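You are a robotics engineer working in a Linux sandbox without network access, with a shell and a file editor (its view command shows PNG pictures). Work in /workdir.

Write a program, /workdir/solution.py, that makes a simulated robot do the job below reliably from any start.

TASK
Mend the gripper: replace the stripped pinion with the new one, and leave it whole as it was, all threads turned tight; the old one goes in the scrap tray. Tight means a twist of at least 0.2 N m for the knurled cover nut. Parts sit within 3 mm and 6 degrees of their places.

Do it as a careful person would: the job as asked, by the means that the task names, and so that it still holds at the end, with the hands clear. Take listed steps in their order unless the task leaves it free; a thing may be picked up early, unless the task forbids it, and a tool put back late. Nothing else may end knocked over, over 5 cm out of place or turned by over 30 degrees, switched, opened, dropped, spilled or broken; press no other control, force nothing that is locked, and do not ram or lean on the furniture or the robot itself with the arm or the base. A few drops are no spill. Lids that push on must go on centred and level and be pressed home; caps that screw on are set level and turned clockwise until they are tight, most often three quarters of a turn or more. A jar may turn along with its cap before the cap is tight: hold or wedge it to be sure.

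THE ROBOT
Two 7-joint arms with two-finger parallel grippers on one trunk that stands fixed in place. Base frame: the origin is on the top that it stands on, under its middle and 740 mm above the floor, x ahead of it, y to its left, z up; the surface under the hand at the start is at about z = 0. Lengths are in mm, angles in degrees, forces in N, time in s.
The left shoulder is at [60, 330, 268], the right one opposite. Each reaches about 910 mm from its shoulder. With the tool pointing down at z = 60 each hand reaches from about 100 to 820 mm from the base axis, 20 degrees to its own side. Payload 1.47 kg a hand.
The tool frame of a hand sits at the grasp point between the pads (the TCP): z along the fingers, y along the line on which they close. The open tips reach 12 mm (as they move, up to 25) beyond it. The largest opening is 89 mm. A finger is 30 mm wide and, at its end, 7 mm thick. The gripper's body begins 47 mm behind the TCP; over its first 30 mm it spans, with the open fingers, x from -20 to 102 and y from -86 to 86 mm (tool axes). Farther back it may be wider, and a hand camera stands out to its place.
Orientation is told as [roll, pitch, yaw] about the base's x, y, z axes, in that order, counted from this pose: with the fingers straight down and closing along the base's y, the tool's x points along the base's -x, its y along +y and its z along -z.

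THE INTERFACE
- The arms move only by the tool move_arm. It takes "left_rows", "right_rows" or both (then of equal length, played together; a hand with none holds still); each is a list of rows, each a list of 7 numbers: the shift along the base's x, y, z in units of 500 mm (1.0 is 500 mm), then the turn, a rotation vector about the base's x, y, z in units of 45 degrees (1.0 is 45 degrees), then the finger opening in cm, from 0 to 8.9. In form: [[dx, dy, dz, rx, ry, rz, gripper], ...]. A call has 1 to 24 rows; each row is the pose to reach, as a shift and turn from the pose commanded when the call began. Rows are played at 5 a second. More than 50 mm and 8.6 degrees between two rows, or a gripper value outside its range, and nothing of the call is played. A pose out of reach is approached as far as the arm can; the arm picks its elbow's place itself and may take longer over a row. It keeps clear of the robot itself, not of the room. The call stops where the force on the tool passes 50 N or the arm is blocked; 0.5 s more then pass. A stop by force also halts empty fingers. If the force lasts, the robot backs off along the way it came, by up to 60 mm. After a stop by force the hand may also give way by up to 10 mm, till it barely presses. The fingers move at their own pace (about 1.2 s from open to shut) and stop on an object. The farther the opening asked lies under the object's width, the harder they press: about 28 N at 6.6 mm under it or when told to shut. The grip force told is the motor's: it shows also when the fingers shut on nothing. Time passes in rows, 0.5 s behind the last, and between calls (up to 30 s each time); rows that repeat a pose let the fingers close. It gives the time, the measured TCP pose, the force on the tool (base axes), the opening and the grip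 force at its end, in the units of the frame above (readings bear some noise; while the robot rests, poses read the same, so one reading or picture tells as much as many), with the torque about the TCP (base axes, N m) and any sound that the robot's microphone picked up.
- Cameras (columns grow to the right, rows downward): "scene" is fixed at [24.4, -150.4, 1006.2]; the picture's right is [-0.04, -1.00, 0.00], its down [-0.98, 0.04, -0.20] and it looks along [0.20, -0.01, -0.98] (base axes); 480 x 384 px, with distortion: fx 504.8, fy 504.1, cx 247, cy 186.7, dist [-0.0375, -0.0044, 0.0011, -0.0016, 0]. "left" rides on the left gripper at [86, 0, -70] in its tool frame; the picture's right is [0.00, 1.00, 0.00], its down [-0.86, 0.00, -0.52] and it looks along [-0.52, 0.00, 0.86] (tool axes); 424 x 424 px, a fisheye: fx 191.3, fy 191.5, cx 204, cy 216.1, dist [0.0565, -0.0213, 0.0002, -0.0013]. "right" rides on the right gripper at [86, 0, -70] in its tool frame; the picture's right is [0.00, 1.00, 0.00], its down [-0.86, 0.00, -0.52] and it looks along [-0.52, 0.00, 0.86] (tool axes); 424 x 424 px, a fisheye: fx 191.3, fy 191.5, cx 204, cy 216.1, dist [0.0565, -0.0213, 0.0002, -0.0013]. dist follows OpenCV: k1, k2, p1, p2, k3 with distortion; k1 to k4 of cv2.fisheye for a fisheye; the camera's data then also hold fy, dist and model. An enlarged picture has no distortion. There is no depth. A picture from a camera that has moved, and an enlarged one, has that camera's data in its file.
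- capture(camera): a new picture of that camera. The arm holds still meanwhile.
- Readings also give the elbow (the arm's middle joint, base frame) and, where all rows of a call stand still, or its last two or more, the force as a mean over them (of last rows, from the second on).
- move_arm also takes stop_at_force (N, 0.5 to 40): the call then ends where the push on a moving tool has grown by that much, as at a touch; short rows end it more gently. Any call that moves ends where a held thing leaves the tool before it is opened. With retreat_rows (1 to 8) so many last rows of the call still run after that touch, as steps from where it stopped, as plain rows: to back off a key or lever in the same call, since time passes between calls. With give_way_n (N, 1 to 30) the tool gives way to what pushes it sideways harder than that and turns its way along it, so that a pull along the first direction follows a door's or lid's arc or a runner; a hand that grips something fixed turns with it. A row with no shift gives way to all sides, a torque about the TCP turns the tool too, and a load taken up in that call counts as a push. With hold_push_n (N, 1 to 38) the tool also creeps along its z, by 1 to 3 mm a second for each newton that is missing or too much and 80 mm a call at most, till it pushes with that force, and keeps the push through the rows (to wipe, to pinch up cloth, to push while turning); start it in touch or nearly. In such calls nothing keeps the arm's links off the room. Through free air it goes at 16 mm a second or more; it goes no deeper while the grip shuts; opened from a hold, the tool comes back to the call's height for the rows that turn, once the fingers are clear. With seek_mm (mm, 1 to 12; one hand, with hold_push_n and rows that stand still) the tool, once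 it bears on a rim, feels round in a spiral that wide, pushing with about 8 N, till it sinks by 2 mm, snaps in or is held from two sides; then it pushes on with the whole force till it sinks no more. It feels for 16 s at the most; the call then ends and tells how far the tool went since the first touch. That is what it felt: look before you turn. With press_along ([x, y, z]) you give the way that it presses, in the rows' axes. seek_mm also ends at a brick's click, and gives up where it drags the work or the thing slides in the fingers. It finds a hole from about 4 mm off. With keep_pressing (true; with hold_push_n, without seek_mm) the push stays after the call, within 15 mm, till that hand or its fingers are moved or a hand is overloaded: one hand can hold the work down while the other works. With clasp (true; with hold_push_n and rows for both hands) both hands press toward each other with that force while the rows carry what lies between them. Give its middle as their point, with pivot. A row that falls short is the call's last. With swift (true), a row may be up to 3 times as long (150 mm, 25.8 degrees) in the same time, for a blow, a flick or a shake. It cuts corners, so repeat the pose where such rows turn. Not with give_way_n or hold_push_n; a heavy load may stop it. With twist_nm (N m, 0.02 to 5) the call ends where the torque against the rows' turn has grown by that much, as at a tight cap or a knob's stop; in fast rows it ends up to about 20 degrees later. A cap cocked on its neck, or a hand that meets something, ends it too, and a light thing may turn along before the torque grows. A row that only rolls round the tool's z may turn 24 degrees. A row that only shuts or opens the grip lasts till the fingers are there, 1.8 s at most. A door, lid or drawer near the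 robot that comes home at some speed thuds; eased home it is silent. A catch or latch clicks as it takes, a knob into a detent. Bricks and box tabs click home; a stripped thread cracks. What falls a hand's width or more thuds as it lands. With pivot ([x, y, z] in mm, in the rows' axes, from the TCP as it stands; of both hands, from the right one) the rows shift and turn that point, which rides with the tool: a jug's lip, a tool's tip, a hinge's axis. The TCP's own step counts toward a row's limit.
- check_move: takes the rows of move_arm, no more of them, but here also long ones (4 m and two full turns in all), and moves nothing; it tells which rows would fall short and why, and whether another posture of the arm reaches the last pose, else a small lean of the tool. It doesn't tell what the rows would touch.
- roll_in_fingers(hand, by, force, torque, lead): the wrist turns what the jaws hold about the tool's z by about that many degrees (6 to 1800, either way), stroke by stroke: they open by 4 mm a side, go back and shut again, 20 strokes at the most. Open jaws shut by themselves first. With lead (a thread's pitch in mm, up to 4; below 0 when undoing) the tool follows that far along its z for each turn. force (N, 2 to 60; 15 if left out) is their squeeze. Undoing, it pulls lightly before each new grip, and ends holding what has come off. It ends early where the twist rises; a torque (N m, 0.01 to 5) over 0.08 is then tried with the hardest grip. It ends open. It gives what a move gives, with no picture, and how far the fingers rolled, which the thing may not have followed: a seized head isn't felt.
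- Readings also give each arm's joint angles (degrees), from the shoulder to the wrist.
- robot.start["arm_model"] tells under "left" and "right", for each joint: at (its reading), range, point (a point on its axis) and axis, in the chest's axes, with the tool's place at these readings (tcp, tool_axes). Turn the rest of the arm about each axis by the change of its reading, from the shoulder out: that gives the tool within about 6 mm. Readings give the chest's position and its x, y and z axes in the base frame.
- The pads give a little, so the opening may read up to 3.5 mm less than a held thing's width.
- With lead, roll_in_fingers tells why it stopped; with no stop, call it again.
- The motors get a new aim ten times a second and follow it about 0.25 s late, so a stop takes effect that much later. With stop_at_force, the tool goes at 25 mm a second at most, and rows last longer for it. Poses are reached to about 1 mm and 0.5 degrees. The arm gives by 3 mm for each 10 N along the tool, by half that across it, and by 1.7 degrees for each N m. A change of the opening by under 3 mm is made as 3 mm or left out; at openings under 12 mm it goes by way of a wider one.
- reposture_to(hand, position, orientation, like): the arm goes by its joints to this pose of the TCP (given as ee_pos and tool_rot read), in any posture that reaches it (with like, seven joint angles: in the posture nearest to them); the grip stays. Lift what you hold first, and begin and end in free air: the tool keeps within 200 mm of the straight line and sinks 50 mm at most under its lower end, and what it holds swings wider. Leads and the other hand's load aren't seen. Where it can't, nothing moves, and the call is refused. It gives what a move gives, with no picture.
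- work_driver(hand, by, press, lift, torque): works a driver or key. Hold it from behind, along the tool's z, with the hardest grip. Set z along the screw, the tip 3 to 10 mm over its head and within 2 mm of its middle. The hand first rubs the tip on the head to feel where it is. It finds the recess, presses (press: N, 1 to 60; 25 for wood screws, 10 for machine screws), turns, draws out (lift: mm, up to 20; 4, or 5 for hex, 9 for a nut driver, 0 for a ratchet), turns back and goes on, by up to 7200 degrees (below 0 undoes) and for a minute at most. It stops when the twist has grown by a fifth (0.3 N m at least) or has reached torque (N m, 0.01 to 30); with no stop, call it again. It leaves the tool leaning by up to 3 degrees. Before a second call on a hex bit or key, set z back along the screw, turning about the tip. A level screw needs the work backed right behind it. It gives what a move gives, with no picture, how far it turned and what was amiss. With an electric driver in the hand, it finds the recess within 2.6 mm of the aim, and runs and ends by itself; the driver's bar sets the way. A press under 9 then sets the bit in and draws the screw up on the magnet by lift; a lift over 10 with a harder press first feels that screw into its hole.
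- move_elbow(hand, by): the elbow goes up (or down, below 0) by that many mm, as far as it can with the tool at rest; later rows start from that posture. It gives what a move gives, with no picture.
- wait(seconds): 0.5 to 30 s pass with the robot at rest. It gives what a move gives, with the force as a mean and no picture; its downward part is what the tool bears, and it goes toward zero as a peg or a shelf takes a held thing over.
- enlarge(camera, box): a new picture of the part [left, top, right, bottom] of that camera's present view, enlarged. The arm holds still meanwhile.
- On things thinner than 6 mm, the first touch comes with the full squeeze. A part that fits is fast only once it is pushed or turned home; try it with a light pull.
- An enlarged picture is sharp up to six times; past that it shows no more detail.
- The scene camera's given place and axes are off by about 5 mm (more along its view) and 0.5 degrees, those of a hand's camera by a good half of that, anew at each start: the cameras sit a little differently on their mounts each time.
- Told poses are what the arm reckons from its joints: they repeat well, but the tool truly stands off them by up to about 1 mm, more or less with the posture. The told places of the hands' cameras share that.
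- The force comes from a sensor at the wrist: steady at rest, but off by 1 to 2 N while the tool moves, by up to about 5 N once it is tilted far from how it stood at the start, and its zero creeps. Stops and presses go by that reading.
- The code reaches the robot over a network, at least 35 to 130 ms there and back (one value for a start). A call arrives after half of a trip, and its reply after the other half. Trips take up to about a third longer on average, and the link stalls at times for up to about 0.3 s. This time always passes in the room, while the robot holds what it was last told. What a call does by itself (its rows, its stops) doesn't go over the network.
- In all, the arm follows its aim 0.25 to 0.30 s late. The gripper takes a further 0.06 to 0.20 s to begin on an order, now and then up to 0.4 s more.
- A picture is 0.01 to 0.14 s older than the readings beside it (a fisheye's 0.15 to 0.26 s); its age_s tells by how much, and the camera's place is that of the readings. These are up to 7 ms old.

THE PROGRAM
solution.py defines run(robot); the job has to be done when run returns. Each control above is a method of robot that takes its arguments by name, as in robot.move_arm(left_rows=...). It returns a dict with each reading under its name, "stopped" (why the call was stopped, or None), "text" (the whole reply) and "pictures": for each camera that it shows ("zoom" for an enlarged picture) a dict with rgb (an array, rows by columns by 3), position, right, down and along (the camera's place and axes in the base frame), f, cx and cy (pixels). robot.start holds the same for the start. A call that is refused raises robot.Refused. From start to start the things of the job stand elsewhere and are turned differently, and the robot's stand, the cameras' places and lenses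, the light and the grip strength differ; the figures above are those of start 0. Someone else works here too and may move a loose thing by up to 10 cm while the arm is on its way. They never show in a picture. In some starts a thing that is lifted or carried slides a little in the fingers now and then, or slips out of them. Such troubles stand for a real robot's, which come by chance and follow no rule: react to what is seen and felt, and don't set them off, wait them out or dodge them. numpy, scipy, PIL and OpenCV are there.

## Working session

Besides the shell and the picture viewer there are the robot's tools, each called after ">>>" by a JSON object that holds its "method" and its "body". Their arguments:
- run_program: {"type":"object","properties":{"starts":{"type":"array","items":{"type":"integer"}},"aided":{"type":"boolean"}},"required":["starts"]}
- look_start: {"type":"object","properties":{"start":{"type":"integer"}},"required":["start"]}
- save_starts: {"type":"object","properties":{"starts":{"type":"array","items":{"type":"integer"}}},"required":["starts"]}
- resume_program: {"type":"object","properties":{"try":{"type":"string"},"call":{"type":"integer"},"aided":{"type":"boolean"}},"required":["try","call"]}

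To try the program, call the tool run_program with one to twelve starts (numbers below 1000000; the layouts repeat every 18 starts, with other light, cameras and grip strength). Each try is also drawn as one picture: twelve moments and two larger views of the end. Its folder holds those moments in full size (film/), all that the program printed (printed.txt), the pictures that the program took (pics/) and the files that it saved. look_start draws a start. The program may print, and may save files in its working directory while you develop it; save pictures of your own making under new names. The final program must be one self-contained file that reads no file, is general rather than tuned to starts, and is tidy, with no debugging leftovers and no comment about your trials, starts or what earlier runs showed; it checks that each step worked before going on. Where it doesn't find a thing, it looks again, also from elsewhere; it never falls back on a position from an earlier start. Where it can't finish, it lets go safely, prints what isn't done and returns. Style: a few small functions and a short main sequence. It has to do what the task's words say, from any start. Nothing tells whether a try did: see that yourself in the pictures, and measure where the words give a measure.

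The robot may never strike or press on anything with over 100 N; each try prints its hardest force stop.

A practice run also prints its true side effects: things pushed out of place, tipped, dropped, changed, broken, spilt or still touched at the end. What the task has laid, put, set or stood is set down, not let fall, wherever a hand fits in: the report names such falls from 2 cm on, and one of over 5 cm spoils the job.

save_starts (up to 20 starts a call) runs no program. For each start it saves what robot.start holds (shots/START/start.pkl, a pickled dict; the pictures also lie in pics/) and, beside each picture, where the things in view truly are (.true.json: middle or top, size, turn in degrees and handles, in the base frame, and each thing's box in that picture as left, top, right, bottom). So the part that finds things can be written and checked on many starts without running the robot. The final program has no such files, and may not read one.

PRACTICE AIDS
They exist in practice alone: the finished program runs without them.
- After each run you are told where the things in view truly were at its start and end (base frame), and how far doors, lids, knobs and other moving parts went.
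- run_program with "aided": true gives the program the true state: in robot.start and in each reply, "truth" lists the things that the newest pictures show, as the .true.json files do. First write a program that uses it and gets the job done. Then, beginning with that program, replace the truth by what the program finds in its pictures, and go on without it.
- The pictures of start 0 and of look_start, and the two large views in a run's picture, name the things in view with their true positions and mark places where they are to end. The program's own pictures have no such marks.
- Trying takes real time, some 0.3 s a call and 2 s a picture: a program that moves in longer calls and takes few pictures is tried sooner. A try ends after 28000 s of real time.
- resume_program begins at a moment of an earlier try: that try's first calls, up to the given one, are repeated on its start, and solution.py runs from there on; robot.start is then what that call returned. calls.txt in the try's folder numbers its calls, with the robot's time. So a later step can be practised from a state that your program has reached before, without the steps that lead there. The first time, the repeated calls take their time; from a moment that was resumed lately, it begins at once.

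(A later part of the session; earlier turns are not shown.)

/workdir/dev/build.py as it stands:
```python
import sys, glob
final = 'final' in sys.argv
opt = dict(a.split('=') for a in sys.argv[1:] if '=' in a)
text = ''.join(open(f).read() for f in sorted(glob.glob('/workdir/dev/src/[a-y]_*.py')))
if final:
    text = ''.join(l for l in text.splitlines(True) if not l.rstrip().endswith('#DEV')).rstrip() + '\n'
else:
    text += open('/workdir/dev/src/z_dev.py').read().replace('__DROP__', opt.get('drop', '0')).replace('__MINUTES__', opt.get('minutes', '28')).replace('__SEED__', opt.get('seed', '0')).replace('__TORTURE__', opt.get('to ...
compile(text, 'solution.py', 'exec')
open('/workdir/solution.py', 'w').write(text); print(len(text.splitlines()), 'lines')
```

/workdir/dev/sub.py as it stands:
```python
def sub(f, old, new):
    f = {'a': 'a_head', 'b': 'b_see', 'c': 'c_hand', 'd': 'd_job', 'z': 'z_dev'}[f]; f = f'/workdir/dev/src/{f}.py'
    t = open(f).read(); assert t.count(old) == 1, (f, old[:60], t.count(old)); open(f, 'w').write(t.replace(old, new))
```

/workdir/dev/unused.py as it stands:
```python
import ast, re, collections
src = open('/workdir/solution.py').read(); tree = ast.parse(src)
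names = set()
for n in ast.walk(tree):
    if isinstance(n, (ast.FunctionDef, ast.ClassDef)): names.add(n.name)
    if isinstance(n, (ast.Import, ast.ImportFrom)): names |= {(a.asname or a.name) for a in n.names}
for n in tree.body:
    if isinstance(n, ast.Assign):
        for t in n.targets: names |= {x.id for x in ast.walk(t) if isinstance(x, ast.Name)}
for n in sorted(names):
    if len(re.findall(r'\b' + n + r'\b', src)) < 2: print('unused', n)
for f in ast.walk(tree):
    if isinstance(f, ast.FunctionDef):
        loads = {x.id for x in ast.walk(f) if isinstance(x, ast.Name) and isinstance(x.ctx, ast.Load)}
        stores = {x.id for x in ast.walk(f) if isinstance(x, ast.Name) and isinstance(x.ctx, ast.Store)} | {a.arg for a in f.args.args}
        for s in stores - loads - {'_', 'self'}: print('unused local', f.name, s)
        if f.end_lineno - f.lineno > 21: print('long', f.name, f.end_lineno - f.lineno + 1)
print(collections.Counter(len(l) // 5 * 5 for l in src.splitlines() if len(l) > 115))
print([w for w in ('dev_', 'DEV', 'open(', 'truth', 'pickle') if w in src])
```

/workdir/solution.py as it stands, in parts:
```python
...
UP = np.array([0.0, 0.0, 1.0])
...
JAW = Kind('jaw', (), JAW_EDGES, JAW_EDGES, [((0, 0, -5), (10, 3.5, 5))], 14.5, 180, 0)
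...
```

```bash
cd /workdir/dev; cat src/c_hand.py
```

```text
# ---------------------------------------------------------------- the robot

MAST_SOLIDS = [((0, 0, 0), (52, 52, 75)), ((25, 0, 95), (53, 27, 22)), ((-20, 0, 0), (45, 45, 1000))]
ARM_BASE_HALF = (64, 64, 345)
CAMERA_PLACE = (-86, 0, 70)
WRIST = 155              # the wrist turns this far to either side
REACH = (175, 690)       # from the shoulder, with the fingers down
SHOULDER_HEIGHT = 268
WRIST_PLACE = (76, 247)  # the wrist's middle, off the tool's axis and along it
ARM_LENGTH = 640         # from the shoulder to there, with the elbow not quite straight
ARM_LINKS = (298, 349)   # upper arm and forearm
LEAST_BEND = 20          # between forearm and tool; a straighter wrist may flip over
STRETCH = 380            # nearer than this to the shoulder, the elbow swings out backward
LOW = 40                 # parts are carried this high over the table
CRUISE = 200             # the hand passes over the gearbox at this height
HIGH = 330               # and over everything at this one
LEANS = range(-60, 61, 10)   # the hand can lean this far, its camera down or up
IN_REACH, NO_POSTURE = 'every row is in reach', 'no clear posture'    # verdicts of check_move
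TRIES = 5
FIRST_TURN = 35          # after this turn a nut has taken its thread


class Hand:
    """One arm. A stop is its x, y, z, its yaw, counted as the wrist winds, and its lean about the closing line."""

    def __init__(self, robot, side):
        self.robot, self.side, self.sign = robot, side, 1 if side == 'left' else -1
        self.shoulder = FLAT * np.add(robot.start['arm_model'][side]['point'][0], robot.start['chest position'])
        self.mount = np.zeros(6)     # correction of its camera's place
        self.slack = 13              # room left beside a part that it reaches for
        self.load = None             # the part in the fingers
        self.hold = None             # that part's pose in the hand
        self.read(robot.start)
        self.opening = min(self.width, 89)
        self.first_pose = self.pose

    def read(self, reply):
        angles = reply[self.side + '_tool_rot']
        self.pose = Pose(np.array(reply[self.side + '_ee_pos']), Rotation.from_euler('xyz', angles, degrees=True))
        self.joints = reply[self.side + '_joint angles']
        self.stop = self.stop_at(self.pose, self.sign * self.joints[6])
        self.width = reply[self.side + '_width']
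        self.twist = reply[self.side + '_wrist_torque'][2]
        if self.load and self.width < self.load.width / 2:
            part, self.load = self.load, None
            below = level(at_height(self.pose.place, part.kind.height), (self.pose * self.hold).yaw)
            part.pose = part.seat if span(self.pose.place, part.seat.place) < 15 else below
            dev_log('SLIPPED', part.kind.name, self.stop)  #DEV
            raise Slipped(f'the {part.kind.name} slipped out of the fingers')
        return reply

    def easy_yaw(self, place):
        """The yaw at which the wrist is in the middle of its range."""
        return heading(place[:3] - self.shoulder) + 180

    def winding(self, stop):
        return stop[3] - self.easy_yaw(stop)

    def stop_at(self, pose, winding=0.0):
        near = self.easy_yaw(pose.place) + winding
        lean = -np.degrees(np.arcsin(pose.turn.apply([1, 0, 0])[2]))
        return np.array([*pose.place, near + wrap(pose.yaw - near), lean * (abs(lean) > 4.5)])

    def stop_for(self, pose):
        """The stop, wound like the present one, at which the held part has that pose."""
        return self.stop_at(pose * self.hold.inverse(), self.winding(self.stop))

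    def reaches(self, places, margin=0):
        distance = span(places, self.shoulder)
        return (distance > REACH[0] + margin) & (distance < REACH[1] - margin)

    def is_at_ease(self, path):
        """Whether the arm is long enough for the stops and its wrist stays bent at them."""
        shoulders = np.array([pose_at(stop).inverse()(at_height(self.shoulder, SHOULDER_HEIGHT)) for stop in path])
        aside, above = span(shoulders, 0) - WRIST_PLACE[0], shoulders[:, 2] - WRIST_PLACE[1]
        length, (upper, fore) = np.hypot(aside, above), ARM_LINKS
        fold = np.arccos(np.clip((fore ** 2 + length ** 2 - upper ** 2) / (2 * fore * length), -1, 1))
        return (length < ARM_LENGTH).all() and (np.degrees(np.arctan2(aside, above) - fold) > LEAST_BEND).all()

    def solids(self):
        """Fingers, their links, the camera, its counterpart, the gripper's body and the wrist."""
        pad = (self.width if self.load else self.opening) / 2
        return [((0, pad + 6.5, 0), (15, 6.5, 25)), ((0, -pad - 6.5, 0), (15, 6.5, 25)),
                ((0, 0, 51), (20, pad + 42, 26)), ((-62, 0, 80), (45, 30, 33)), ((45, 0, 132), (20, 25, 26)),
                ((0, 0, 140), (40, 66, 63)), ((0, 0, 255), (110, 110, 50))]

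    def body_points(self, with_load=True):
        boxes = boxes_at(level(np.zeros(3)), self.solids())
        if self.load and with_load:
            boxes += boxes_at(self.hold, self.load.kind.solids)
        return np.concatenate([box.points() for box in boxes])

    def rows(self, path):
        """The rows for a path. One with little turn also takes any stray tilt out of the hand."""
        changes = np.asarray(path) - self.stop
        start = self.pose if abs(changes[:, 3]).max() < 20 else pose_at(self.stop)
        rows = []
        for stop, change in zip(path, changes):
            turn = (pose_at(stop).turn * start.turn.inv()).as_rotvec(degrees=True) + 1e-9
            turn += 360 * round((change[3] - turn[2]) / 360) * np.sign(turn[2]) * turn / np.linalg.norm(turn)
            rows.append([*change[:3] / 500, *turn / 45, self.opening / 10])
        return {self.side + '_rows': np.array(rows).tolist()}

    def check(self, path):
        try:
            return self.robot.check_move(**self.rows(path))['text']
        except self.robot.Refused as refusal:
            return str(refusal)

    def can_follow(self, path):
        return IN_REACH in self.check(path)

    def play(self, path, **guards):
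        """Plays one call; true if one of the guards ended it."""
        reply = self.read(self.robot.move_arm(**self.rows(path), **guards))
        if reply['stopped']:
            self.rest()
        if reply['stopped'] and not guards:
            raise Trouble(f"the {self.side} arm was held up: {reply['stopped']}")
        if 'out of reach' in reply['text']:
            raise NoWay(f'the {self.side} arm does not reach that far')
        return bool(reply['stopped'])

    def follow(self, *stops, step=45.0, **guards):
        path = spaced([self.stop, *stops], step, 7.5)
        return any(self.play(path[k:k + 24], **guards) for k in range(0, len(path), 24))

    def pursue(self, stops):
        """Follows a long way as far as the arm proves able to; true if that is to its end."""
        while stops:
            path = spaced([self.stop, *stops], 28 if self.load else 45, 7.5)
            if not self.can_follow(path[:24]):
                return False
            self.play(path[:24])
            self.straighten()
            stops = path[24:]
        return True

    def rise(self, height, **options):
        return self.follow(raised(self.stop, height), **options)

    def back_away(self, stop):
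        """Draws the empty hand back from that stop along its axis, as far as the arm reaches."""
        with suppress(NoWay):
            self.follow(backed(stop, 50), step=25)

    def is_held_back(self):
        """Pulls upward lightly; true if what the hand grips does not come along."""
        start = self.stop[2]
        return self.rise(9, step=1.2, stop_at_force=8) or self.stop[2] < start + 4

    def roll(self, angle, pace=23.5, **guards):
        """Turns on the spot, counter-clockwise from above, by pace degrees a row."""
        return self.play(spaced([self.stop, rolled(self.stop, angle)], 1, pace), **guards)

    def roll_room(self, direction, posts):
        """How far the hand can turn on the spot in that direction, its camera staying well off the posts."""
        angles = np.arange(0, np.clip(WRIST - direction * self.winding(self.stop), 1, 2 * WRIST))
        cameras = self.stop[:3] + turned(self.stop[3] + direction * angles).apply(CAMERA_PLACE)
        gaps = np.min([post.distance(cameras) for post in posts], axis=0)
        for angle in np.arange(min(angles[gaps < min(gaps[0], 42)], default=angles[-1]), 1, -15):
            if self.can_follow(spaced([self.stop, rolled(self.stop, direction * (angle + 4))], 1, 23.5)):
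                return angle
        return 0.0

    def reposture(self, stop, like):
        self.read(self.robot.reposture_to(hand=self.side, position=stop[:3].tolist(), orientation=[0, 0, wrap(stop[3])],
                                          like=[float(angle) for angle in like]))

    def straighten(self):
        """In free air, turns a shoulder that has drifted back in line with the hand, which keeps its place."""
        if abs(self.joints[2]) > 15 and self.stop[2] > CRUISE - 5 and not self.stop[4]:
            aside = heading(self.stop[:3] - self.shoulder)
            with suppress(self.robot.Refused):
                self.reposture(self.stop, [-self.sign * aside, self.joints[1], 0, self.joints[3], 0, self.joints[5],
                                           self.sign * self.winding(self.stop)])

    def stand(self, count=1, **options):
        rows = [[0, 0, 0, 0, 0, 0, self.opening / 10]] * count
        self.read(self.robot.move_arm(**{self.side + '_rows': rows}, **options))

    def seek(self):
        """Presses the held part on lightly and feels round until it sinks."""
        self.stand(2, hold_push_n=5, seek_mm=4)
        self.rest()

    def fingers(self, opening):
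        if abs(opening - self.opening) > 1:
            self.opening = opening
            self.stand()

    def open_for(self, part):
        self.fingers(part.width + 2 * self.slack)

    def shut_on(self, part):
        """Shuts the fingers as hard as they go; true if they stop at the part's width, or on a fallen part at all."""
        self.fingers(0)
        return abs(self.width - part.width) < 4 or bool(part.makeshift and self.width > part.width / 2)

    def release(self):
        part, self.load = self.load, None
        self.open_for(part)
        pose = self.pose * self.hold
        part.pose, part.makeshift = level(pose(part.kind.bulk[0]) - part.kind.bulk[0], pose.yaw), None
        return part

    def rest(self):
        self.read(self.robot.wait(seconds=0.5))

    def look(self, place=None, radius=0):
        """A picture of the whole view or, enlarged, of the surroundings of a place."""
        self.rest()
        if place is None:
            return remounted(self.robot.capture(camera=self.side)['pictures'][self.side], self.mount)
        lens, place = self.robot.start['pictures'][self.side], (self.first_pose * self.pose.inverse())(place)
        half = np.clip(radius * pixels_per_mm(lens, place), 36, 115)
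        middle = np.clip(project(lens, place), half, len(lens['rgb']) - 1 - half)
        box = [int(value) for value in (*middle - half, *middle + half)]
        return remounted(self.robot.enlarge(camera=self.side, box=box)['pictures']['zoom'], self.mount)


def pose_at(stop):
    return Pose(stop[:3], turned(stop[3]) * pitched(stop[4]))


def raised(stop, height):
    return stop + [0, 0, height, 0, 0]


def backed(stop, distance):
    return moved_to(stop, pose_at(stop)(distance * UP))


def rolled(stop, angle):
    return stop + [0, 0, 0, angle, 0]


def moved_to(stop, place):
    return np.append(place, stop[3:])


def with_height(stop, z):
    return raised(stop, z - stop[2])


def spaced(stops, step, turn):
    """The path through the stops, the first left out, in steps no longer than step and turn."""
    path = []
    for a, b in zip(stops, stops[1:]):
        count = max(np.linalg.norm(b[:3] - a[:3]) / step, np.linalg.norm((b - a)[3:] * [1, 1.5]) / turn)
        path.extend(np.linspace(a, b, 1 + int(np.ceil(count - 1e-6)))[1:])
    return path or [stops[-1]]


class Bench:
    """What is known of the things on the table."""

    def __init__(self, robot):
        self.robot = robot
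        self.hands = [Hand(robot, 'left'), Hand(robot, 'right')]
        self.worker, self.helper = self.hands
        self.posts = boxes_at(level(np.zeros(3)), MAST_SOLIDS + [(hand.shoulder, ARM_BASE_HALF) for hand in self.hands])
        self.gearbox = self.tray = self.leaflet = None
        self.parts = []
        self.tried_grips = []

    def list_parts(self):
        tight = [self.gearbox * level([0, y, 0]) for y in (STUD_OFFSET, -STUD_OFFSET)]
        shaft = self.gearbox * level((PINION_TOP - COVER_TOP) * UP)
        self.nuts = [Part(NUT, pose * level(THREAD_TURNS * THREAD_PITCH * UP), pose) for pose in tight]
        self.cover = Part(COVER, self.gearbox, self.gearbox)
        self.old, self.new = Part(OLD_PINION, shaft, shaft), Part(NEW_PINION, shaft, None)
        self.parts = [*self.nuts, self.cover, self.old, self.new]
        sides = [self.gearbox * level((JAW_TOP - COVER_TOP) * UP, yaw) for yaw in (90, -90)]
        self.jaws = [Part(JAW, side * level([0, JAW_OFFSET, 0]), None) for side in sides]

    def backdrop(self):
        """All that lies behind the leaflet, where a wall may be."""
        depth = self.gearbox.inverse()(self.leaflet.pose.place)[1]
        return Box(self.gearbox * level([0, depth + np.sign(depth) * (LEAFLET_DEPTH + 500), 0]), (2000, 500, 2000))

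    def obstacles(self, *but):
        boxes = boxes_at(self.tray.pose, TRAY_WALLS) if self.tray and self.tray not in but else []
        if self.leaflet:
            boxes += [self.leaflet, self.backdrop()]
        if self.gearbox:
            boxes += boxes_at(self.gearbox, GEARBOX_SOLIDS)
        for part in self.parts:
            if part.pose and part not in but and all(hand.load is not part for hand in self.hands):
                boxes += boxes_at(part.pose, part.kind.solids)
        return boxes

    def in_tray(self, place, margin=0):
        return bool(self.tray) and (abs(self.tray.pose.inverse()(place)[:2]) < np.array(TRAY_HALF[:2]) - margin).all()

    def floor(self, place):
        return TRAY_FLOOR * self.in_tray(place)

    def standing(self, kind, place, yaw):
        """The pose of a part that stands on the table or in the tray."""
        return level(at_height(place, self.floor(place) + kind.height), yaw)

    def gaps(self, hand, path, but=None, with_load=True):
        """For each obstacle and each post of the robot, how near the hand and its load come to it on that path."""
        body = hand.body_points(with_load)
        points = np.array([pose_at(stop)(body) for stop in path])
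        gripper = points[:, body[:, 2] < 204]
        return np.array([box.distance(points).min() for box in self.obstacles(but)] +
                        [box.distance(gripper).min() for box in self.posts])

    def room(self, places):
        """How far places on the table are from everything."""
        boxes = [*self.obstacles(), *self.posts, self.tray]
        return np.min([box.distance(at_height(places, 10)) for box in boxes], axis=0)

    def hiders(self, part):
        loads = [boxes_at(hand.pose * hand.hold, hand.load.kind.solids) for hand in self.hands if hand.load]
        return [*self.obstacles(part, self.tray), *self.posts, *chain(*loads)]

    def sightings(self, pic, part, least=0.4):
        """Where on the table the picture shows something like the part, or that share of it, the likeliest first."""
        kind = part.kind
        view = TopView(pic, at_height(self.gearbox.place, kind.height + kind.bulk[0][2]))
        hiders = self.hiders(part)
        found = [self.standing(kind, pose.place, pose.yaw) for pose in view.patches(kind.tint, kind.half, least, 1.8)
                 if in_sight(pic['position'], pose.place[None], hiders)[0]
                 and any(hand.reaches(pose.place) for hand in self.hands)]
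        return sorted(found, key=lambda pose: span(pose.place, (part.pose or self.gearbox).place))

    def notice(self, pic):
        """Follows the tray and the loose parts if the picture shows that they have been moved."""
        self.tray = spot_tray(pic, self.gearbox.place) or self.tray
        for part in self.parts:
            if part.pose is None or (part.pose.place[2] < 50 and all(hand.load is not part for hand in self.hands)):
                for pose in self.sightings(pic, part, 0.85 if part.pose else 0.4)[:1]:
                    if part.pose is None or 20 < span(pose.place, part.pose.place) < 130:
                        dev_log('NOTICED', part.kind.name, part.pose and part.pose.place, pose.place)  #DEV
                        part.pose = pose


def route_to(hand, goal, height, turning, via=()):
    """The way to over a stop, round the shoulder and no lower than height.

    Turning tells for each place the shares of the turn that is done, of the first lean and of the last one.
    """
    done, first_lean, last_lean = turning
    corners = np.array([hand.stop[:3], *via, goal[:3]]) - hand.shoulder
    knots = np.cumsum([0, *span(corners[1:], corners[:-1]) + 1])
    way = np.linspace(0, knots[-1], len(done))
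    bearings = np.interp(way, knots, [wrap(heading(corner)) for corner in corners])
    places = hand.shoulder + turned(bearings).apply([1, 0, 0]) * np.interp(way, knots, span(corners, 0))[:, None]
    windings = np.interp(done, [0, 1], [hand.winding(hand.stop), hand.winding(goal)])
    places[:, 2] = np.linspace(hand.stop[2], goal[2], len(done)).clip(height)
    return np.column_stack([places, bearings + 180 + windings, first_lean * hand.stop[4] + last_lean * goal[4]])


def lowered(bench, hand, ways):
    """The ways as low as they are clear, so that a part that slips has not far to fall."""
    ground, body = grid(at_height(hand.pose.place, 0), 700, 6), hand.body_points()
    hurdles = [box for box in bench.obstacles() if box.half[2] < HIGH]
    skyline = np.max([box.rise_over(ground, 13) for box in hurdles], axis=0).clip(LOW).astype(np.float32)
    for way in ways:
        way = way * [1, 1, 0, 1, 1]
        points = np.array([pose_at(stop)(body) for stop in way])
        rises = np.nan_to_num(sample(skyline, (points - ground[0, 0])[..., 1::-1] / 6), nan=LOW) - points[..., 2]
        yield np.array([raised(stop, rise) for stop, rise in zip(way, maximum_filter1d(rises.max(axis=1), 3))])


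def routes(bench, hand, goal):
    """Ways to over a stop, the hand turning all along, early, late or upright; with a load, the low ones first."""
    def low():
        vias = [[pose([125, 0, 0])] for pose in any_yaw(bench.gearbox.place, 30, bench.gearbox.yaw)]
        ways = [route_to(hand, goal, 0, turning, via) for via, turning in product([[], *vias], turnings)]
        ways = lowered(bench, hand, ways)
        ways = [way for way in ways if way[:, 2].max() < HIGH and hand.reaches(way[1:-1, :3], -30).all()]
        yield from sorted(ways, key=lambda way: way[1:, 2] ** 2 @ (span(way[1:], way[:-1]) + 1))

    def high(*heights):
        heights = sorted({max(height, min(hand.stop[2], goal[2])) for height in heights})
        return (route_to(hand, goal, height, turning) for height in heights for turning in turnings)

    share = np.linspace(0, 1, 22)
    early, middle, late = np.clip([4 * share, 2 * share - 0.5, 4 * share - 3], 0, 1)
    turnings = [(done, 1 - done, done) for done in (share, early, late)]
    if hand.stop[4] or goal[4]:
        turnings.append((middle, 1 - early, late))
    if not bench.leaflet:
        return high(HIGH)
    return chain(low(), high(CRUISE, HIGH)) if hand.load else chain(high(min(goal[2], CRUISE), CRUISE, HIGH), low())


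def travel(bench, hand, goals, hover=0.0, but=None):
    """Brings the hand to hover over the first of the goals that it can get down to, and returns that goal."""
    def is_free(goal):
        path = spaced([raised(backed(goal, hover), 60), backed(goal, hover), goal], 15, 1)
        return hand.is_at_ease([backed(goal, hover), goal]) and bench.gaps(hand, path, but).min() > 0.5

    def is_clear(route):
        at_ends = np.minimum(bench.gaps(hand, route[:1]), bench.gaps(hand, route[-1:], with_load=False) + 1)
        least = np.clip(at_ends - 2, 0.5, 8)
        return hand.is_at_ease(route[1:]) and (bench.gaps(hand, spaced(route, 30, 15)) > least).all()

    hand.straighten()
    for goal in islice(filter(is_free, goals), 20):
        near = backed(goal, hover)
        for route in islice(filter(is_clear, routes(bench, hand, near)), 3):
            verdict = hand.check([*route, near, goal])
            if NO_POSTURE in verdict:
                break
            if IN_REACH in verdict and hand.pursue(list(route)) and hand.pursue([near]):
                return goal
    raise NoWay(f'the {hand.side} hand finds no way there')


def ranked(bench, hand, poses, but=None):
    """The stops for these poses of the hand: those with much room and little turning first."""
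    def merit(stop):
        room = np.minimum(bench.gaps(hand, [stop, raised(stop, 30)], but), 20).sum()
        turning = 0.01 * abs(stop[3] - hand.stop[3]) + 0.015 * abs(hand.winding(stop))
        return room - 0.5 * span(stop[:3], middle) - turning

    middle = np.mean([pose.place for pose in poses], axis=0)
    stops = [hand.stop_at(pose) for pose in poses]
    return sorted((stop for stop in stops if abs(hand.winding(stop)) < WRIST), key=merit, reverse=True)


def withdraw(bench, hand):
    """Takes the hand up and away from the gearbox, to its own side."""
    bearing = heading(bench.gearbox.place - hand.shoulder)
    places = hand.shoulder + turned(bearing + hand.sign * np.arange(70, 0, -15)).apply([STRETCH, 0, HIGH + 70])
    travel(bench, hand, chain.from_iterable(ranked(bench, hand, any_yaw(place, 45)) for place in places))


def park(bench, hand):
    """Puts an arm out to its side, with its shoulder turned away from the work."""
    y = hand.sign * max(430.0, hand.sign * bench.gearbox.place[1] + 300)
    hand.reposture(np.array([340, y, 500, -90 * hand.sign]), like=[70, -42, -62, 97, -38, 115, 100])
```

```bash
cd /workdir/dev; cp -r src src_bak_e17; cat > e18.py <<'EOF'
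from sub import sub
sub('a', "[((0, 0, -5), (10, 3.5, 5))], 14.5, 180, 0)", "[((0, 0, -5), (10, 3.5, 5))], -3, 180, 0)")
sub('a', "JAW_PLAY = 1.8 ", "JAW_SLANT = 1.5          # where it is gripped, a jaw's middle lies this much farther out\nJAW_PLAY = 1.8 ")
sub('d', "jaw.seat.place + JAW.grip * UP", "jaw.seat([0, JAW_SLANT, JAW.grip])")
EOF
python3 e18.py; python3 build.py; python3 unused.py; grep -n "JAW" ../solution.py; cat exp/jaw1.py; cat exp/harness.py
```

```text
1764 lines
unused _DROPS
unused __call__
unused __getattr__
unused __mul__
long lying_pose 28
long survey 23
long leaning_grips 24
long torture 25
Counter({115: 30, 120: 5, 125: 4, 135: 3, 160: 2, 130: 2, 140: 2, 185: 1, 145: 1, 360: 1, 220: 1, 320: 1})
['dev_', 'DEV', 'open(', 'truth', 'pickle']
211:JAW_OFFSET = 55.5        # the tops of the two jaws, from the gearbox's middle along its x
212:JAW_TOP = 140
213:JAW_SLANT = 1.5          # where it is gripped, a jaw's middle lies this much farther out
214:JAW_PLAY = 1.8           # a jaw that has slid farther than this is pushed back
233:JAW_EDGES = np.concatenate([
247:JAW = Kind('jaw', (), JAW_EDGES, JAW_EDGES, [((0, 0, -5), (10, 3.5, 5))], -3, 180, 0)
816:        sides = [self.gearbox * level((JAW_TOP - COVER_TOP) * UP, yaw) for yaw in (90, -90)]
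817:        self.jaws = [Part(JAW, side * level([0, JAW_OFFSET, 0]), None) for side in sides]
1505:    return sees(hand, jaw, 12) and abs(jaw.seat.inverse()(jaw.pose.place)[1]) < JAW_PLAY
1511:    if close_in(hand, moved_to(start, jaw.seat([0, JAW_SLANT, JAW.grip]))):
1522:            dev_log('JAW off', jaw.seat.inverse()(jaw.pose.place))  #DEV
def run(robot):
    robot, bench = rebuild(robot, 160, '040_start160', level([255, -30, 101], 90), None, '012_left')
    hand, part = bench.worker, bench.new
    hand.opening = 0; hand.load = part
    hand.hold = level([0, 0, -11.5], (hand.pose.inverse() * part.pose).yaw)
    show(robot, 'hover')
    play, seek = Hand.play, Hand.seek
    def loud(self, path, **guards):
        r = play(self, path, **guards); show(robot, f'play {self.stop} {guards}'); return r
    def loud_seek(self):
        seek(self); show(robot, f'seek {self.stop}')
    Hand.play, Hand.seek = loud, loud_seek
    seat = level(part.seat.place, min(any_yaw(part.seat.place, 22.5, part.seat.yaw), key=lambda p: abs(wrap(p.yaw - part.pose.yaw))).yaw)
    print('hold', see_hold(hand), hand.hold.place, hand.hold.yaw)
    goal = hand.stop_for(seat); print('goal', goal)
    hand.follow(raised(goal, 27)); hand.follow(raised(goal, 22))
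    print('home', feel_home(hand, goal))
    Hand.play, Hand.seek = play, seek
    print('sits', sits_at(hand, hand.release(), part.seat.place)); show(robot, 'released')
    push = push_back
    def loud_push(hand, jaw):
        print('measured', jaw.seat.inverse()(jaw.pose.place)); push(hand, jaw); show(robot, 'pushed')
    globals()['push_back'] = loud_push
    time_racks(bench); show(robot, 'timed')


import json as _json, glob as _glob
def _load(path):
    d = _json.load(open(path + '.json')); d = {k: np.array(v) if isinstance(v, list) else v for k, v in d.items()}
    d['rgb'] = cv2.imread(path + '.png')[:, :, ::-1].copy(); return d
def _things(robot, cams=('left',)):
    out = []
    for cam in cams:
        tr = robot.capture(camera=cam)['truth']
        out += tr if isinstance(tr, list) else [t for v in tr.values() for t in (v['things'] if isinstance(v, dict) else v)]
    return out
def show(robot, tag, words=('jaw', 'new pinion')):
    seen = {(t['name'], tuple(t['centre']), t['yaw'], t['tilt']) for t in _things(robot) if 'centre' in t and any(w in t['name'] for w in words)}
    print(tag, sorted(seen)); dev_log('TRUTH', tag, sorted(seen))
def rebuild(robot, n, run, rough, tray, leaflet_pic):
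    now = robot.start
    robot = DevRobot(robot); robot.start = pickle.load(open(f'/workdir/shots/{n}/start.pkl', 'rb'))
    bench = Bench(robot); _BENCH[0] = bench
    for hand in bench.hands:
        hand.read(now); hand.opening = min(hand.width, 89)
    hand = bench.worker
    pics = [_load(p[:-4]) for p in sorted(_glob.glob(f'/workdir/runs/{run}/pics/*_zoom.png'))[:4]]
    hand.mount, bench.gearbox = calibrate(pics, rough); hand.slack = 5
    over = _load(f'/workdir/runs/{run}/pics/{leaflet_pic}')
    bench.leaflet = spot_leaflet(over, bench.gearbox.place); bench.tray = spot_tray(over, bench.gearbox.place)
    bench.list_parts()
    things = _things(robot, ('left', 'scene', 'right'))
    def poses(word):
        found = {tuple(t['centre']): t for t in things if word in t['name'] and 'centre' in t}
        return [level([*t['centre'][:2], t['foot_top_z'][1]], t['yaw']) for t in found.values()]
    for nut, pose in zip(bench.nuts, poses('cover nut')): nut.pose = pose
    for part, word in ((bench.cover, 'gear cover'), (bench.old, 'stripped'), (bench.new, 'new pinion')):
        part.pose = (poses(word) or [part.seat])[0]
    bench.cover.pose = bench.cover.pose * level(np.zeros(3), 0)
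    print([(p.kind.name, p.pose.place, p.pose.yaw) for p in bench.parts])
    return robot, bench
```

>>> {"method": "run_program", "body": {"starts": [162,163,164,165,166,167,168,172,175,176,178,179], "aided": false}}

```text
start 162: the program ran to its end; ended at 890 s after 671 calls; force stops 0; side effects: none; picture: runs/043_start162/film.png
truly, at the start (base frame, mm): gripper jaw middle [298.0, -152.0, 105.0], turned -90.0 degrees; gripper jaw middle [312.0, -208.0, 105.0], turned 90.0 degrees; new pinion middle [329.0, -365.0, 13.0], turned 102.0 degrees; gear cover middle [305.0, -180.0, 91.0], turned -90.0 degrees; knurled cover nut middle [258.0, -180.0, 93.0], turned -90.0 degrees; knurled cover nut middle [352.0, -180.0, 93.0], turned -90.0 degrees; stripped pinion middle [305.0, -180.0, 83.0], turned -90.0 degrees; scrap top [227.0, -1.0, 4.0], turned -79.0 degrees; leaflet middle [520.0, -124.0, 133.0], turned -90.0 degrees; scrap tray middle [227.0, -1.0, 14.0], turned -79.0 degrees
truly, at the end (base frame, mm): gripper jaw middle [298.0, -152.0, 105.0], turned -90.0 degrees; gripper jaw middle [312.0, -208.0, 105.0], turned 90.0 degrees; new pinion middle [305.0, -180.0, 83.0], turned 113.0 degrees; gear cover middle [304.0, -180.0, 91.0], turned -90.0 degrees; knurled cover nut middle [258.0, -180.0, 93.0], turned 160.0 degrees; knurled cover nut middle [352.0, -180.0, 93.0], turned 159.0 degrees; stripped pinion middle [229.0, 0.0, 17.0], turned -106.0 degrees; scrap top [227.0, -1.0, 4.0], turned -79.0 degrees

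start 163: the program ran to its end; ended at 999 s after 712 calls; force stops 0; side effects: none; picture: runs/043_start163/film.png
truly, at the start (base frame, mm): gripper jaw middle [298.0, 48.0, 105.0], turned -90.0 degrees; gripper jaw middle [312.0, -8.0, 105.0], turned 90.0 degrees; new pinion middle [428.0, -300.0, 13.0], turned 108.0 degrees; gear cover middle [305.0, 20.0, 91.0], turned -90.0 degrees; knurled cover nut middle [258.0, 20.0, 93.0], turned -90.0 degrees; knurled cover nut middle [352.0, 20.0, 93.0], turned -90.0 degrees; stripped pinion middle [305.0, 20.0, 83.0], turned -90.0 degrees; scrap top [232.0, 322.0, 4.0], turned -111.0 degrees; leaflet middle [554.0, -18.0, 133.0], turned -80.0 degrees; scrap tray middle [232.0, 322.0, 14.0], turned -111.0 degrees
truly, at the end (base frame, mm): gripper jaw middle [298.0, 48.0, 105.0], turned -90.0 degrees; gripper jaw middle [312.0, -8.0, 105.0], turned 90.0 degrees; new pinion middle [305.0, 20.0, 83.0], turned 90.0 degrees; gear cover middle [305.0, 19.0, 91.0], turned -90.0 degrees; knurled cover nut middle [258.0, 20.0, 93.0], turned 158.0 degrees; knurled cover nut middle [352.0, 20.0, 93.0], turned 144.0 degrees; stripped pinion middle [242.0, 348.0, 17.0], turned -1.0 degrees; scrap top [232.0, 322.0, 4.0], turned -111.0 degrees

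start 164: the program ran to its end; ended at 855 s after 648 calls; force stops 0; side effects: none; picture: runs/043_start164/film.png
truly, at the start (base frame, mm): gripper jaw middle [298.0, -52.0, 105.0], turned -90.0 degrees; gripper jaw middle [312.0, -108.0, 105.0], turned 90.0 degrees; new pinion middle [189.0, -214.0, 13.0], turned 69.0 degrees; gear cover middle [305.0, -80.0, 91.0], turned -90.0 degrees; knurled cover nut middle [258.0, -80.0, 93.0], turned -90.0 degrees; knurled cover nut middle [352.0, -80.0, 93.0], turned -90.0 degrees; stripped pinion middle [305.0, -80.0, 83.0], turned -90.0 degrees; scrap top [228.0, 182.0, 4.0], turned -69.0 degrees; leaflet middle [559.0, -22.0, 133.0], turned -87.0 degrees; scrap tray middle [228.0, 182.0, 14.0], turned -69.0 degrees
truly, at the end (base frame, mm): gripper jaw middle [298.0, -52.0, 105.0], turned -90.0 degrees; gripper jaw middle [312.0, -108.0, 105.0], turned 90.0 degrees; new pinion middle [305.0, -80.0, 83.0], turned 68.0 degrees; gear cover middle [305.0, -80.0, 91.0], turned -90.0 degrees; knurled cover nut middle [258.0, -80.0, 93.0], turned 168.0 degrees; knurled cover nut middle [352.0, -80.0, 93.0], turned 168.0 degrees; stripped pinion middle [232.0, 182.0, 17.0], turned -44.0 degrees; scrap top [228.0, 182.0, 4.0], turned -69.0 degrees

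start 165: the program ran to its end; ended at 1363 s after 1001 calls; force stops 0; side effects: none; picture: runs/043_start165/film.png
truly, at the start (base frame, mm): gripper jaw middle [348.0, -102.0, 105.0], turned -90.0 degrees; gripper jaw middle [362.0, -158.0, 105.0], turned 90.0 degrees; new pinion middle [171.0, -173.0, 13.0], turned 30.0 degrees; gear cover middle [355.0, -130.0, 91.0], turned -90.0 degrees; knurled cover nut middle [308.0, -130.0, 93.0], turned -90.0 degrees; knurled cover nut middle [402.0, -130.0, 93.0], turned -90.0 degrees; stripped pinion middle [355.0, -130.0, 83.0], turned -90.0 degrees; scrap top [520.0, 120.0, 4.0], turned -100.0 degrees; scrap tray middle [520.0, 120.0, 14.0], turned -100.0 degrees; leaflet middle [586.0, -210.0, 133.0], turned -103.0 degrees
truly, at the end (base frame, mm): gripper jaw middle [348.0, -102.0, 105.0], turned -90.0 degrees; gripper jaw middle [362.0, -158.0, 105.0], turned 90.0 degrees; new pinion middle [355.0, -130.0, 83.0], turned 0.0 degrees; gear cover middle [355.0, -129.0, 91.0], turned -90.0 degrees; knurled cover nut middle [308.0, -130.0, 93.0], turned -100.0 degrees; knurled cover nut middle [402.0, -130.0, 93.0], turned -47.0 degrees; stripped pinion middle [250.0, 128.0, 17.0], turned 26.0 degrees; scrap top [285.0, 95.0, 4.0], turned -13.0 degrees
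the nut slipped out of the fingers
the nut slipped out of the fingers

start 166: the program ran to its end; ended at 1019 s after 788 calls; force stops 0; side effects: none; picture: runs/043_start166/film.png
truly, at the start (base frame, mm): gripper jaw middle [198.0, -202.0, 105.0], turned -90.0 degrees; gripper jaw middle [212.0, -258.0, 105.0], turned 90.0 degrees; new pinion middle [404.0, -409.0, 13.0], turned -155.0 degrees; gear cover middle [205.0, -230.0, 91.0], turned -90.0 degrees; knurled cover nut middle [158.0, -230.0, 93.0], turned -90.0 degrees; knurled cover nut middle [252.0, -230.0, 93.0], turned -90.0 degrees; stripped pinion middle [205.0, -230.0, 83.0], turned -90.0 degrees; scrap top [136.0, -84.0, 4.0], turned -74.0 degrees; leaflet middle [480.0, -136.0, 133.0], turned -85.0 degrees
truly, at the end (base frame, mm): gripper jaw middle [198.0, -202.0, 105.0], turned -90.0 degrees; gripper jaw middle [212.0, -258.0, 105.0], turned 90.0 degrees; new pinion middle [205.0, -230.0, 83.0], turned -112.0 degrees; gear cover middle [204.0, -230.0, 91.0], turned -90.0 degrees; knurled cover nut middle [158.0, -230.0, 93.0], turned -99.0 degrees; knurled cover nut middle [252.0, -230.0, 93.0], turned 132.0 degrees; stripped pinion middle [136.0, -80.0, 17.0], turned -1.0 degrees; scrap top [136.0, -84.0, 4.0], turned -74.0 degrees

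start 167: the program ran to its end; ended at 953 s after 735 calls; force stops 0; side effects: none; picture: runs/043_start167/film.png
truly, at the start (base frame, mm): gripper jaw middle [248.0, -2.0, 105.0], turned -90.0 degrees; gripper jaw middle [262.0, -58.0, 105.0], turned 90.0 degrees; new pinion middle [112.0, -169.0, 13.0], turned -113.0 degrees; gear cover middle [255.0, -30.0, 91.0], turned -90.0 degrees; knurled cover nut middle [208.0, -30.0, 93.0], turned -90.0 degrees; knurled cover nut middle [302.0, -30.0, 93.0], turned -90.0 degrees; stripped pinion middle [255.0, -30.0, 83.0], turned -90.0 degrees; scrap top [204.0, 147.0, 4.0], turned 164.0 degrees; leaflet middle [495.0, -43.0, 133.0], turned -94.0 degrees; scrap tray middle [204.0, 147.0, 14.0], turned 164.0 degrees
truly, at the end (base frame, mm): gripper jaw middle [248.0, -2.0, 105.0], turned -90.0 degrees; gripper jaw middle [262.0, -58.0, 105.0], turned 90.0 degrees; new pinion middle [255.0, -30.0, 83.0], turned -135.0 degrees; gear cover middle [256.0, -31.0, 91.0], turned -90.0 degrees; knurled cover nut middle [208.0, -30.0, 93.0], turned 100.0 degrees; knurled cover nut middle [302.0, -30.0, 93.0], turned 167.0 degrees; stripped pinion middle [202.0, 143.0, 17.0], turned -120.0 degrees; scrap top [204.0, 147.0, 4.0], turned 164.0 degrees

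start 168: the program ran to its end; ended at 1031 s after 794 calls; force stops 0; side effects: none; picture: runs/043_start168/film.png
truly, at the start (base frame, mm): gripper jaw middle [198.0, -152.0, 105.0], turned -90.0 degrees; gripper jaw middle [212.0, -208.0, 105.0], turned 90.0 degrees; new pinion middle [142.0, -54.0, 13.0], turned -109.0 degrees; gear cover middle [205.0, -180.0, 91.0], turned -90.0 degrees; knurled cover nut middle [158.0, -180.0, 93.0], turned -90.0 degrees; knurled cover nut middle [252.0, -180.0, 93.0], turned -90.0 degrees; stripped pinion middle [205.0, -180.0, 83.0], turned -90.0 degrees; scrap top [227.0, 104.0, 4.0], turned -90.0 degrees; leaflet middle [464.0, -243.0, 133.0], turned -91.0 degrees; scrap tray middle [227.0, 104.0, 14.0], turned -90.0 degrees
truly, at the end (base frame, mm): gripper jaw middle [198.0, -152.0, 105.0], turned -90.0 degrees; gripper jaw middle [212.0, -208.0, 105.0], turned 90.0 degrees; gear cover middle [205.0, -180.0, 91.0], turned -90.0 degrees; knurled cover nut middle [158.0, -180.0, 93.0], turned 160.0 degrees; knurled cover nut middle [252.0, -180.0, 93.0], turned 93.0 degrees; stripped pinion middle [230.0, 101.0, 17.0], turned -60.0 degrees; scrap top [227.0, 104.0, 4.0], turned -90.0 degrees
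the nut slipped out of the fingers

start 172: the program ran to its end; ended at 800 s after 623 calls; force stops 0; side effects: none; picture: runs/043_start172/film.png
truly, at the start (base frame, mm): gripper jaw middle [283.0, -74.0, 105.0], turned -45.0 degrees; gripper jaw middle [333.0, -103.0, 105.0], turned 135.0 degrees; new pinion middle [289.0, -204.0, 13.0], turned -40.0 degrees; gear cover middle [308.0, -88.0, 91.0], turned -45.0 degrees; knurled cover nut middle [274.0, -122.0, 93.0], turned -45.0 degrees; knurled cover nut middle [341.0, -55.0, 93.0], turned -45.0 degrees; stripped pinion middle [308.0, -88.0, 83.0], turned -45.0 degrees; scrap top [174.0, 135.0, 4.0], turned -22.0 degrees; leaflet middle [552.0, 27.0, 133.0], turned -40.0 degrees
truly, at the end (base frame, mm): gripper jaw middle [283.0, -74.0, 105.0], turned -45.0 degrees; gripper jaw middle [333.0, -103.0, 105.0], turned 135.0 degrees; gear cover middle [308.0, -89.0, 91.0], turned -45.0 degrees; knurled cover nut middle [274.0, -122.0, 93.0], turned 85.0 degrees; knurled cover nut middle [341.0, -55.0, 93.0], turned 61.0 degrees; stripped pinion middle [193.0, 120.0, 17.0], turned -61.0 degrees; scrap top [174.0, 135.0, 4.0], turned -22.0 degrees; leaflet middle [552.0, 27.0, 133.0], turned -40.0 degrees; scrap tray middle [174.0, 135.0, 14.0], turned -22.0 degrees

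start 175: the program ran to its end; ended at 963 s after 722 calls; force stops 0; side effects: none; picture: runs/043_start175/film.png
truly, at the start (base frame, mm): gripper jaw middle [283.0, -74.0, 105.0], turned -45.0 degrees; gripper jaw middle [333.0, -103.0, 105.0], turned 135.0 degrees; new pinion middle [470.0, -236.0, 13.0], turned 134.0 degrees; gear cover middle [308.0, -88.0, 91.0], turned -45.0 degrees; knurled cover nut middle [274.0, -122.0, 93.0], turned -45.0 degrees; knurled cover nut middle [341.0, -55.0, 93.0], turned -45.0 degrees; stripped pinion middle [308.0, -88.0, 83.0], turned -45.0 degrees; scrap top [155.0, 110.0, 4.0], turned -49.0 degrees; leaflet middle [562.0, 15.0, 133.0], turned -54.0 degrees; scrap tray middle [155.0, 110.0, 14.0], turned -49.0 degrees
truly, at the end (base frame, mm): gripper jaw middle [283.0, -74.0, 105.0], turned -45.0 degrees; gripper jaw middle [333.0, -103.0, 105.0], turned 135.0 degrees; new pinion middle [308.0, -89.0, 83.0], turned 136.0 degrees; gear cover middle [308.0, -89.0, 91.0], turned -45.0 degrees; knurled cover nut middle [274.0, -122.0, 93.0], turned 66.0 degrees; knurled cover nut middle [341.0, -55.0, 93.0], turned 72.0 degrees; stripped pinion middle [153.0, 110.0, 17.0], turned -60.0 degrees; scrap top [155.0, 110.0, 4.0], turned -49.0 degrees; leaflet middle [562.0, 15.0, 133.0], turned -54.0 degrees; scrap tray middle [155.0, 110.0, 14.0], turned -49.0 degrees

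start 176: the program ran to its end; ended at 962 s after 747 calls; force stops 0; side effects: none; picture: runs/043_start176/film.png
truly, at the start (base frame, mm): gripper jaw middle [248.0, -202.0, 105.0], turned -90.0 degrees; gripper jaw middle [262.0, -258.0, 105.0], turned 90.0 degrees; new pinion middle [129.0, -232.0, 13.0], turned 9.0 degrees; gear cover middle [255.0, -230.0, 91.0], turned -90.0 degrees; knurled cover nut middle [208.0, -230.0, 93.0], turned -90.0 degrees; knurled cover nut middle [302.0, -230.0, 93.0], turned -90.0 degrees; stripped pinion middle [255.0, -230.0, 83.0], turned -90.0 degrees; scrap top [343.0, 35.0, 4.0], turned -103.0 degrees; leaflet middle [485.0, -335.0, 133.0], turned -89.0 degrees; scrap tray middle [343.0, 35.0, 14.0], turned -103.0 degrees
truly, at the end (base frame, mm): gripper jaw middle [248.0, -202.0, 105.0], turned -90.0 degrees; gripper jaw middle [263.0, -258.0, 105.0], turned 90.0 degrees; new pinion middle [255.0, -230.0, 83.0], turned -113.0 degrees; gear cover middle [256.0, -230.0, 91.0], turned -90.0 degrees; knurled cover nut middle [208.0, -230.0, 93.0], turned -59.0 degrees; knurled cover nut middle [302.0, -230.0, 93.0], turned 170.0 degrees; stripped pinion middle [344.0, 33.0, 17.0], turned -43.0 degrees; scrap top [343.0, 35.0, 4.0], turned -103.0 degrees; scrap tray middle [343.0, 35.0, 14.0], turned -103.0 degrees

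start 178: the program ran to its end; ended at 900 s after 705 calls; force stops 0; side effects: none; picture: runs/043_start178/film.png
truly, at the start (base frame, mm): gripper jaw middle [248.0, -2.0, 105.0], turned -90.0 degrees; gripper jaw middle [262.0, -58.0, 105.0], turned 90.0 degrees; new pinion middle [285.0, -145.0, 13.0], turned -150.0 degrees; gear cover middle [255.0, -30.0, 91.0], turned -90.0 degrees; knurled cover nut middle [208.0, -30.0, 93.0], turned -90.0 degrees; knurled cover nut middle [302.0, -30.0, 93.0], turned -90.0 degrees; stripped pinion middle [255.0, -30.0, 83.0], turned -90.0 degrees; scrap top [175.0, 126.0, 4.0], turned -59.0 degrees; leaflet middle [504.0, -35.0, 133.0], turned -90.0 degrees
truly, at the end (base frame, mm): gripper jaw middle [248.0, -2.0, 105.0], turned -90.0 degrees; gripper jaw middle [262.0, -58.0, 105.0], turned 90.0 degrees; new pinion middle [255.0, -30.0, 83.0], turned -157.0 degrees; gear cover middle [255.0, -31.0, 91.0], turned -90.0 degrees; knurled cover nut middle [208.0, -30.0, 93.0], turned 160.0 degrees; knurled cover nut middle [302.0, -30.0, 93.0], turned 156.0 degrees; stripped pinion middle [173.0, 124.0, 17.0], turned -89.0 degrees; scrap top [175.0, 126.0, 4.0], turned -59.0 degrees

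start 179: the program ran to its end; ended at 812 s after 620 calls; force stops 0; side effects: none; picture: runs/043_start179/film.png
truly, at the start (base frame, mm): gripper jaw middle [248.0, -102.0, 105.0], turned -90.0 degrees; gripper jaw middle [262.0, -158.0, 105.0], turned 90.0 degrees; new pinion middle [116.0, -142.0, 13.0], turned -38.0 degrees; gear cover middle [255.0, -130.0, 91.0], turned -90.0 degrees; knurled cover nut middle [208.0, -130.0, 93.0], turned -90.0 degrees; knurled cover nut middle [302.0, -130.0, 93.0], turned -90.0 degrees; stripped pinion middle [255.0, -130.0, 83.0], turned -90.0 degrees; scrap top [355.0, -31.0, 4.0], turned 94.0 degrees; leaflet middle [530.0, -189.0, 133.0], turned -89.0 degrees; scrap tray middle [355.0, -31.0, 14.0], turned 94.0 degrees
truly, at the end (base frame, mm): gripper jaw middle [248.0, -102.0, 105.0], turned -90.0 degrees; gripper jaw middle [262.0, -158.0, 105.0], turned 90.0 degrees; new pinion middle [255.0, -130.0, 83.0], turned -45.0 degrees; gear cover middle [255.0, -129.0, 91.0], turned -90.0 degrees; knurled cover nut middle [208.0, -130.0, 93.0], turned 74.0 degrees; knurled cover nut middle [302.0, -130.0, 93.0], turned 144.0 degrees; stripped pinion middle [357.0, -32.0, 17.0], turned -74.0 degrees; scrap top [355.0, -31.0, 4.0], turned 94.0 degrees
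```

```bash
cd /workdir/runs; for d in 043_*; do echo "== $d"; grep -E "JAW|SLIPPED|Refused|NOTICED|LYING" $d/log.txt | cut -c1-170; done; echo; grep -vE "^\s*$" 043_start165/log.txt | grep -E "STEP|CAL|tray|SLIPPED|NOTICED|SITS|TWIST" | cut -c1-220
```

```text
== 043_start162
NOTICED new pinion None [ 327.85 -369.36   26.  ]
== 043_start163
NOTICED new pinion None [ 427.99 -307.3    26.  ]
NOTICED new pinion [ 324.78 -259.41   26.  ] [ 384.99 -198.3    26.  ]
== 043_start164
NOTICED new pinion None [ 187.5  -213.66   26.  ]
== 043_start165
NOTICED new pinion None [ 168.91 -172.34   26.  ]
NOTICED nut [195.91 -29.9   15.  ] [282.31   4.46  15.  ]
SLIPPED nut [ 408.  -104.7  136.8  175.9   -0. ]
LYING lie047 nut centre [506.41 -43.67  12.62] tilt 64.56 axis [0.88 0.18 0.43] yaw -11.86 low -0.0 shares [0.53 0.74 0.68 0.51] [-80.11 -95.4  -61.25] 
SLIPPED nut [412.5 -81.3 133.  187.4   0. ]
LYING lie055 nut centre [499.61  46.61   8.8 ] tilt 174.04 axis [-0.04 -0.09 -0.99] yaw 94.22 low 0.0 shares [0.74 0.63 0.67 0.42] [ -86.91  -95.29 -112.9 ] 
LYING lie062 nut centre [368.17  83.46  14.08] tilt 138.46 axis [-0.57  0.34 -0.75] yaw -112.27 low 0.0 shares [0.76 0.84 0.92 0.83] [-246.2  -254.91 -256.55] 
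== 043_start166
NOTICED new pinion None [ 404.34 -412.09   26.  ]
NOTICED nut [265.28  29.44  15.  ] [248.51 -57.16  15.  ]
== 043_start167
NOTICED new pinion None [ 110.56 -172.59   26.  ]
LYING lie036 nut centre [116.06  -2.65   8.93] tilt 7.62 axis [-0.07  0.11  0.99] yaw 98.81 low 0.44 shares [0.87 0.91 0.91 0.92] [-296.13 -283.03 -287.05] 
== 043_start168
NOTICED new pinion None [139.45 -54.72  26.  ]
SLIPPED nut [ 146.4 -101.9  121.8    0.2    0. ]
NOTICED nut [ 146.4 -101.9   15. ] [163.35 -64.42  15.  ]
== 043_start172
NOTICED new pinion None [ 288.59 -207.06   26.  ]
== 043_start175
NOTICED new pinion None [ 467.77 -237.4    26.  ]
NOTICED nut [127.06 -87.09  15.  ] [137.17 -21.2   15.  ]
== 043_start176
NOTICED new pinion None [ 127.02 -233.35   26.  ]
== 043_start178
NOTICED new pinion None [ 285.63 -151.64   26.  ]
NOTICED new pinion [ 285.63 -151.64   26.  ] [ 294.75 -133.27   26.  ]
LYING lie025 new pinion centre [ 307.93 -215.76   13.36] tilt 1.17 axis [ 0.01 -0.02  1.  ] yaw -55.64 low 0.0 shares [0.89 0.92 0.85 0.78] [-559.84 -377.   -313.19] 
== 043_start179
NOTICED new pinion None [ 117.26 -139.88   26.  ]

==== STEP survey
CAL [ 0.21  1.63  2.6  -0.13  0.09  0.04] [ 355.31 -129.54  101.  ] 89.93 tray [517.54 119.45  14.  ] leaflet [ 584.06 -211.1   119.14]
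NOTICED new pinion None [ 168.91 -172.34   26.  ]
==== STEP take_off_nuts
==== STEP take_off_cover
==== STEP scrap_old_pinion
==== STEP fit_new_pinion
SITS new pinion across 0.64 along -1.61
==== STEP time_racks
==== STEP fit_cover
SITS cover across 0.8 along -0.06
==== STEP fit_nuts
NOTICED nut [195.91 -29.9   15.  ] [282.31   4.46  15.  ]
TWIST idle 0.0 gripped 0.01
SITS nut across 0.57 along -0.46
SLIPPED nut [ 408.  -104.7  136.8  175.9   -0. ]
SLIPPED nut [412.5 -81.3 133.  187.4   0. ]
TWIST idle -0.02 gripped 0.02
SITS nut across 0.46 along -0.81
==== STEP check_tray
==== STEP check_jaws
```

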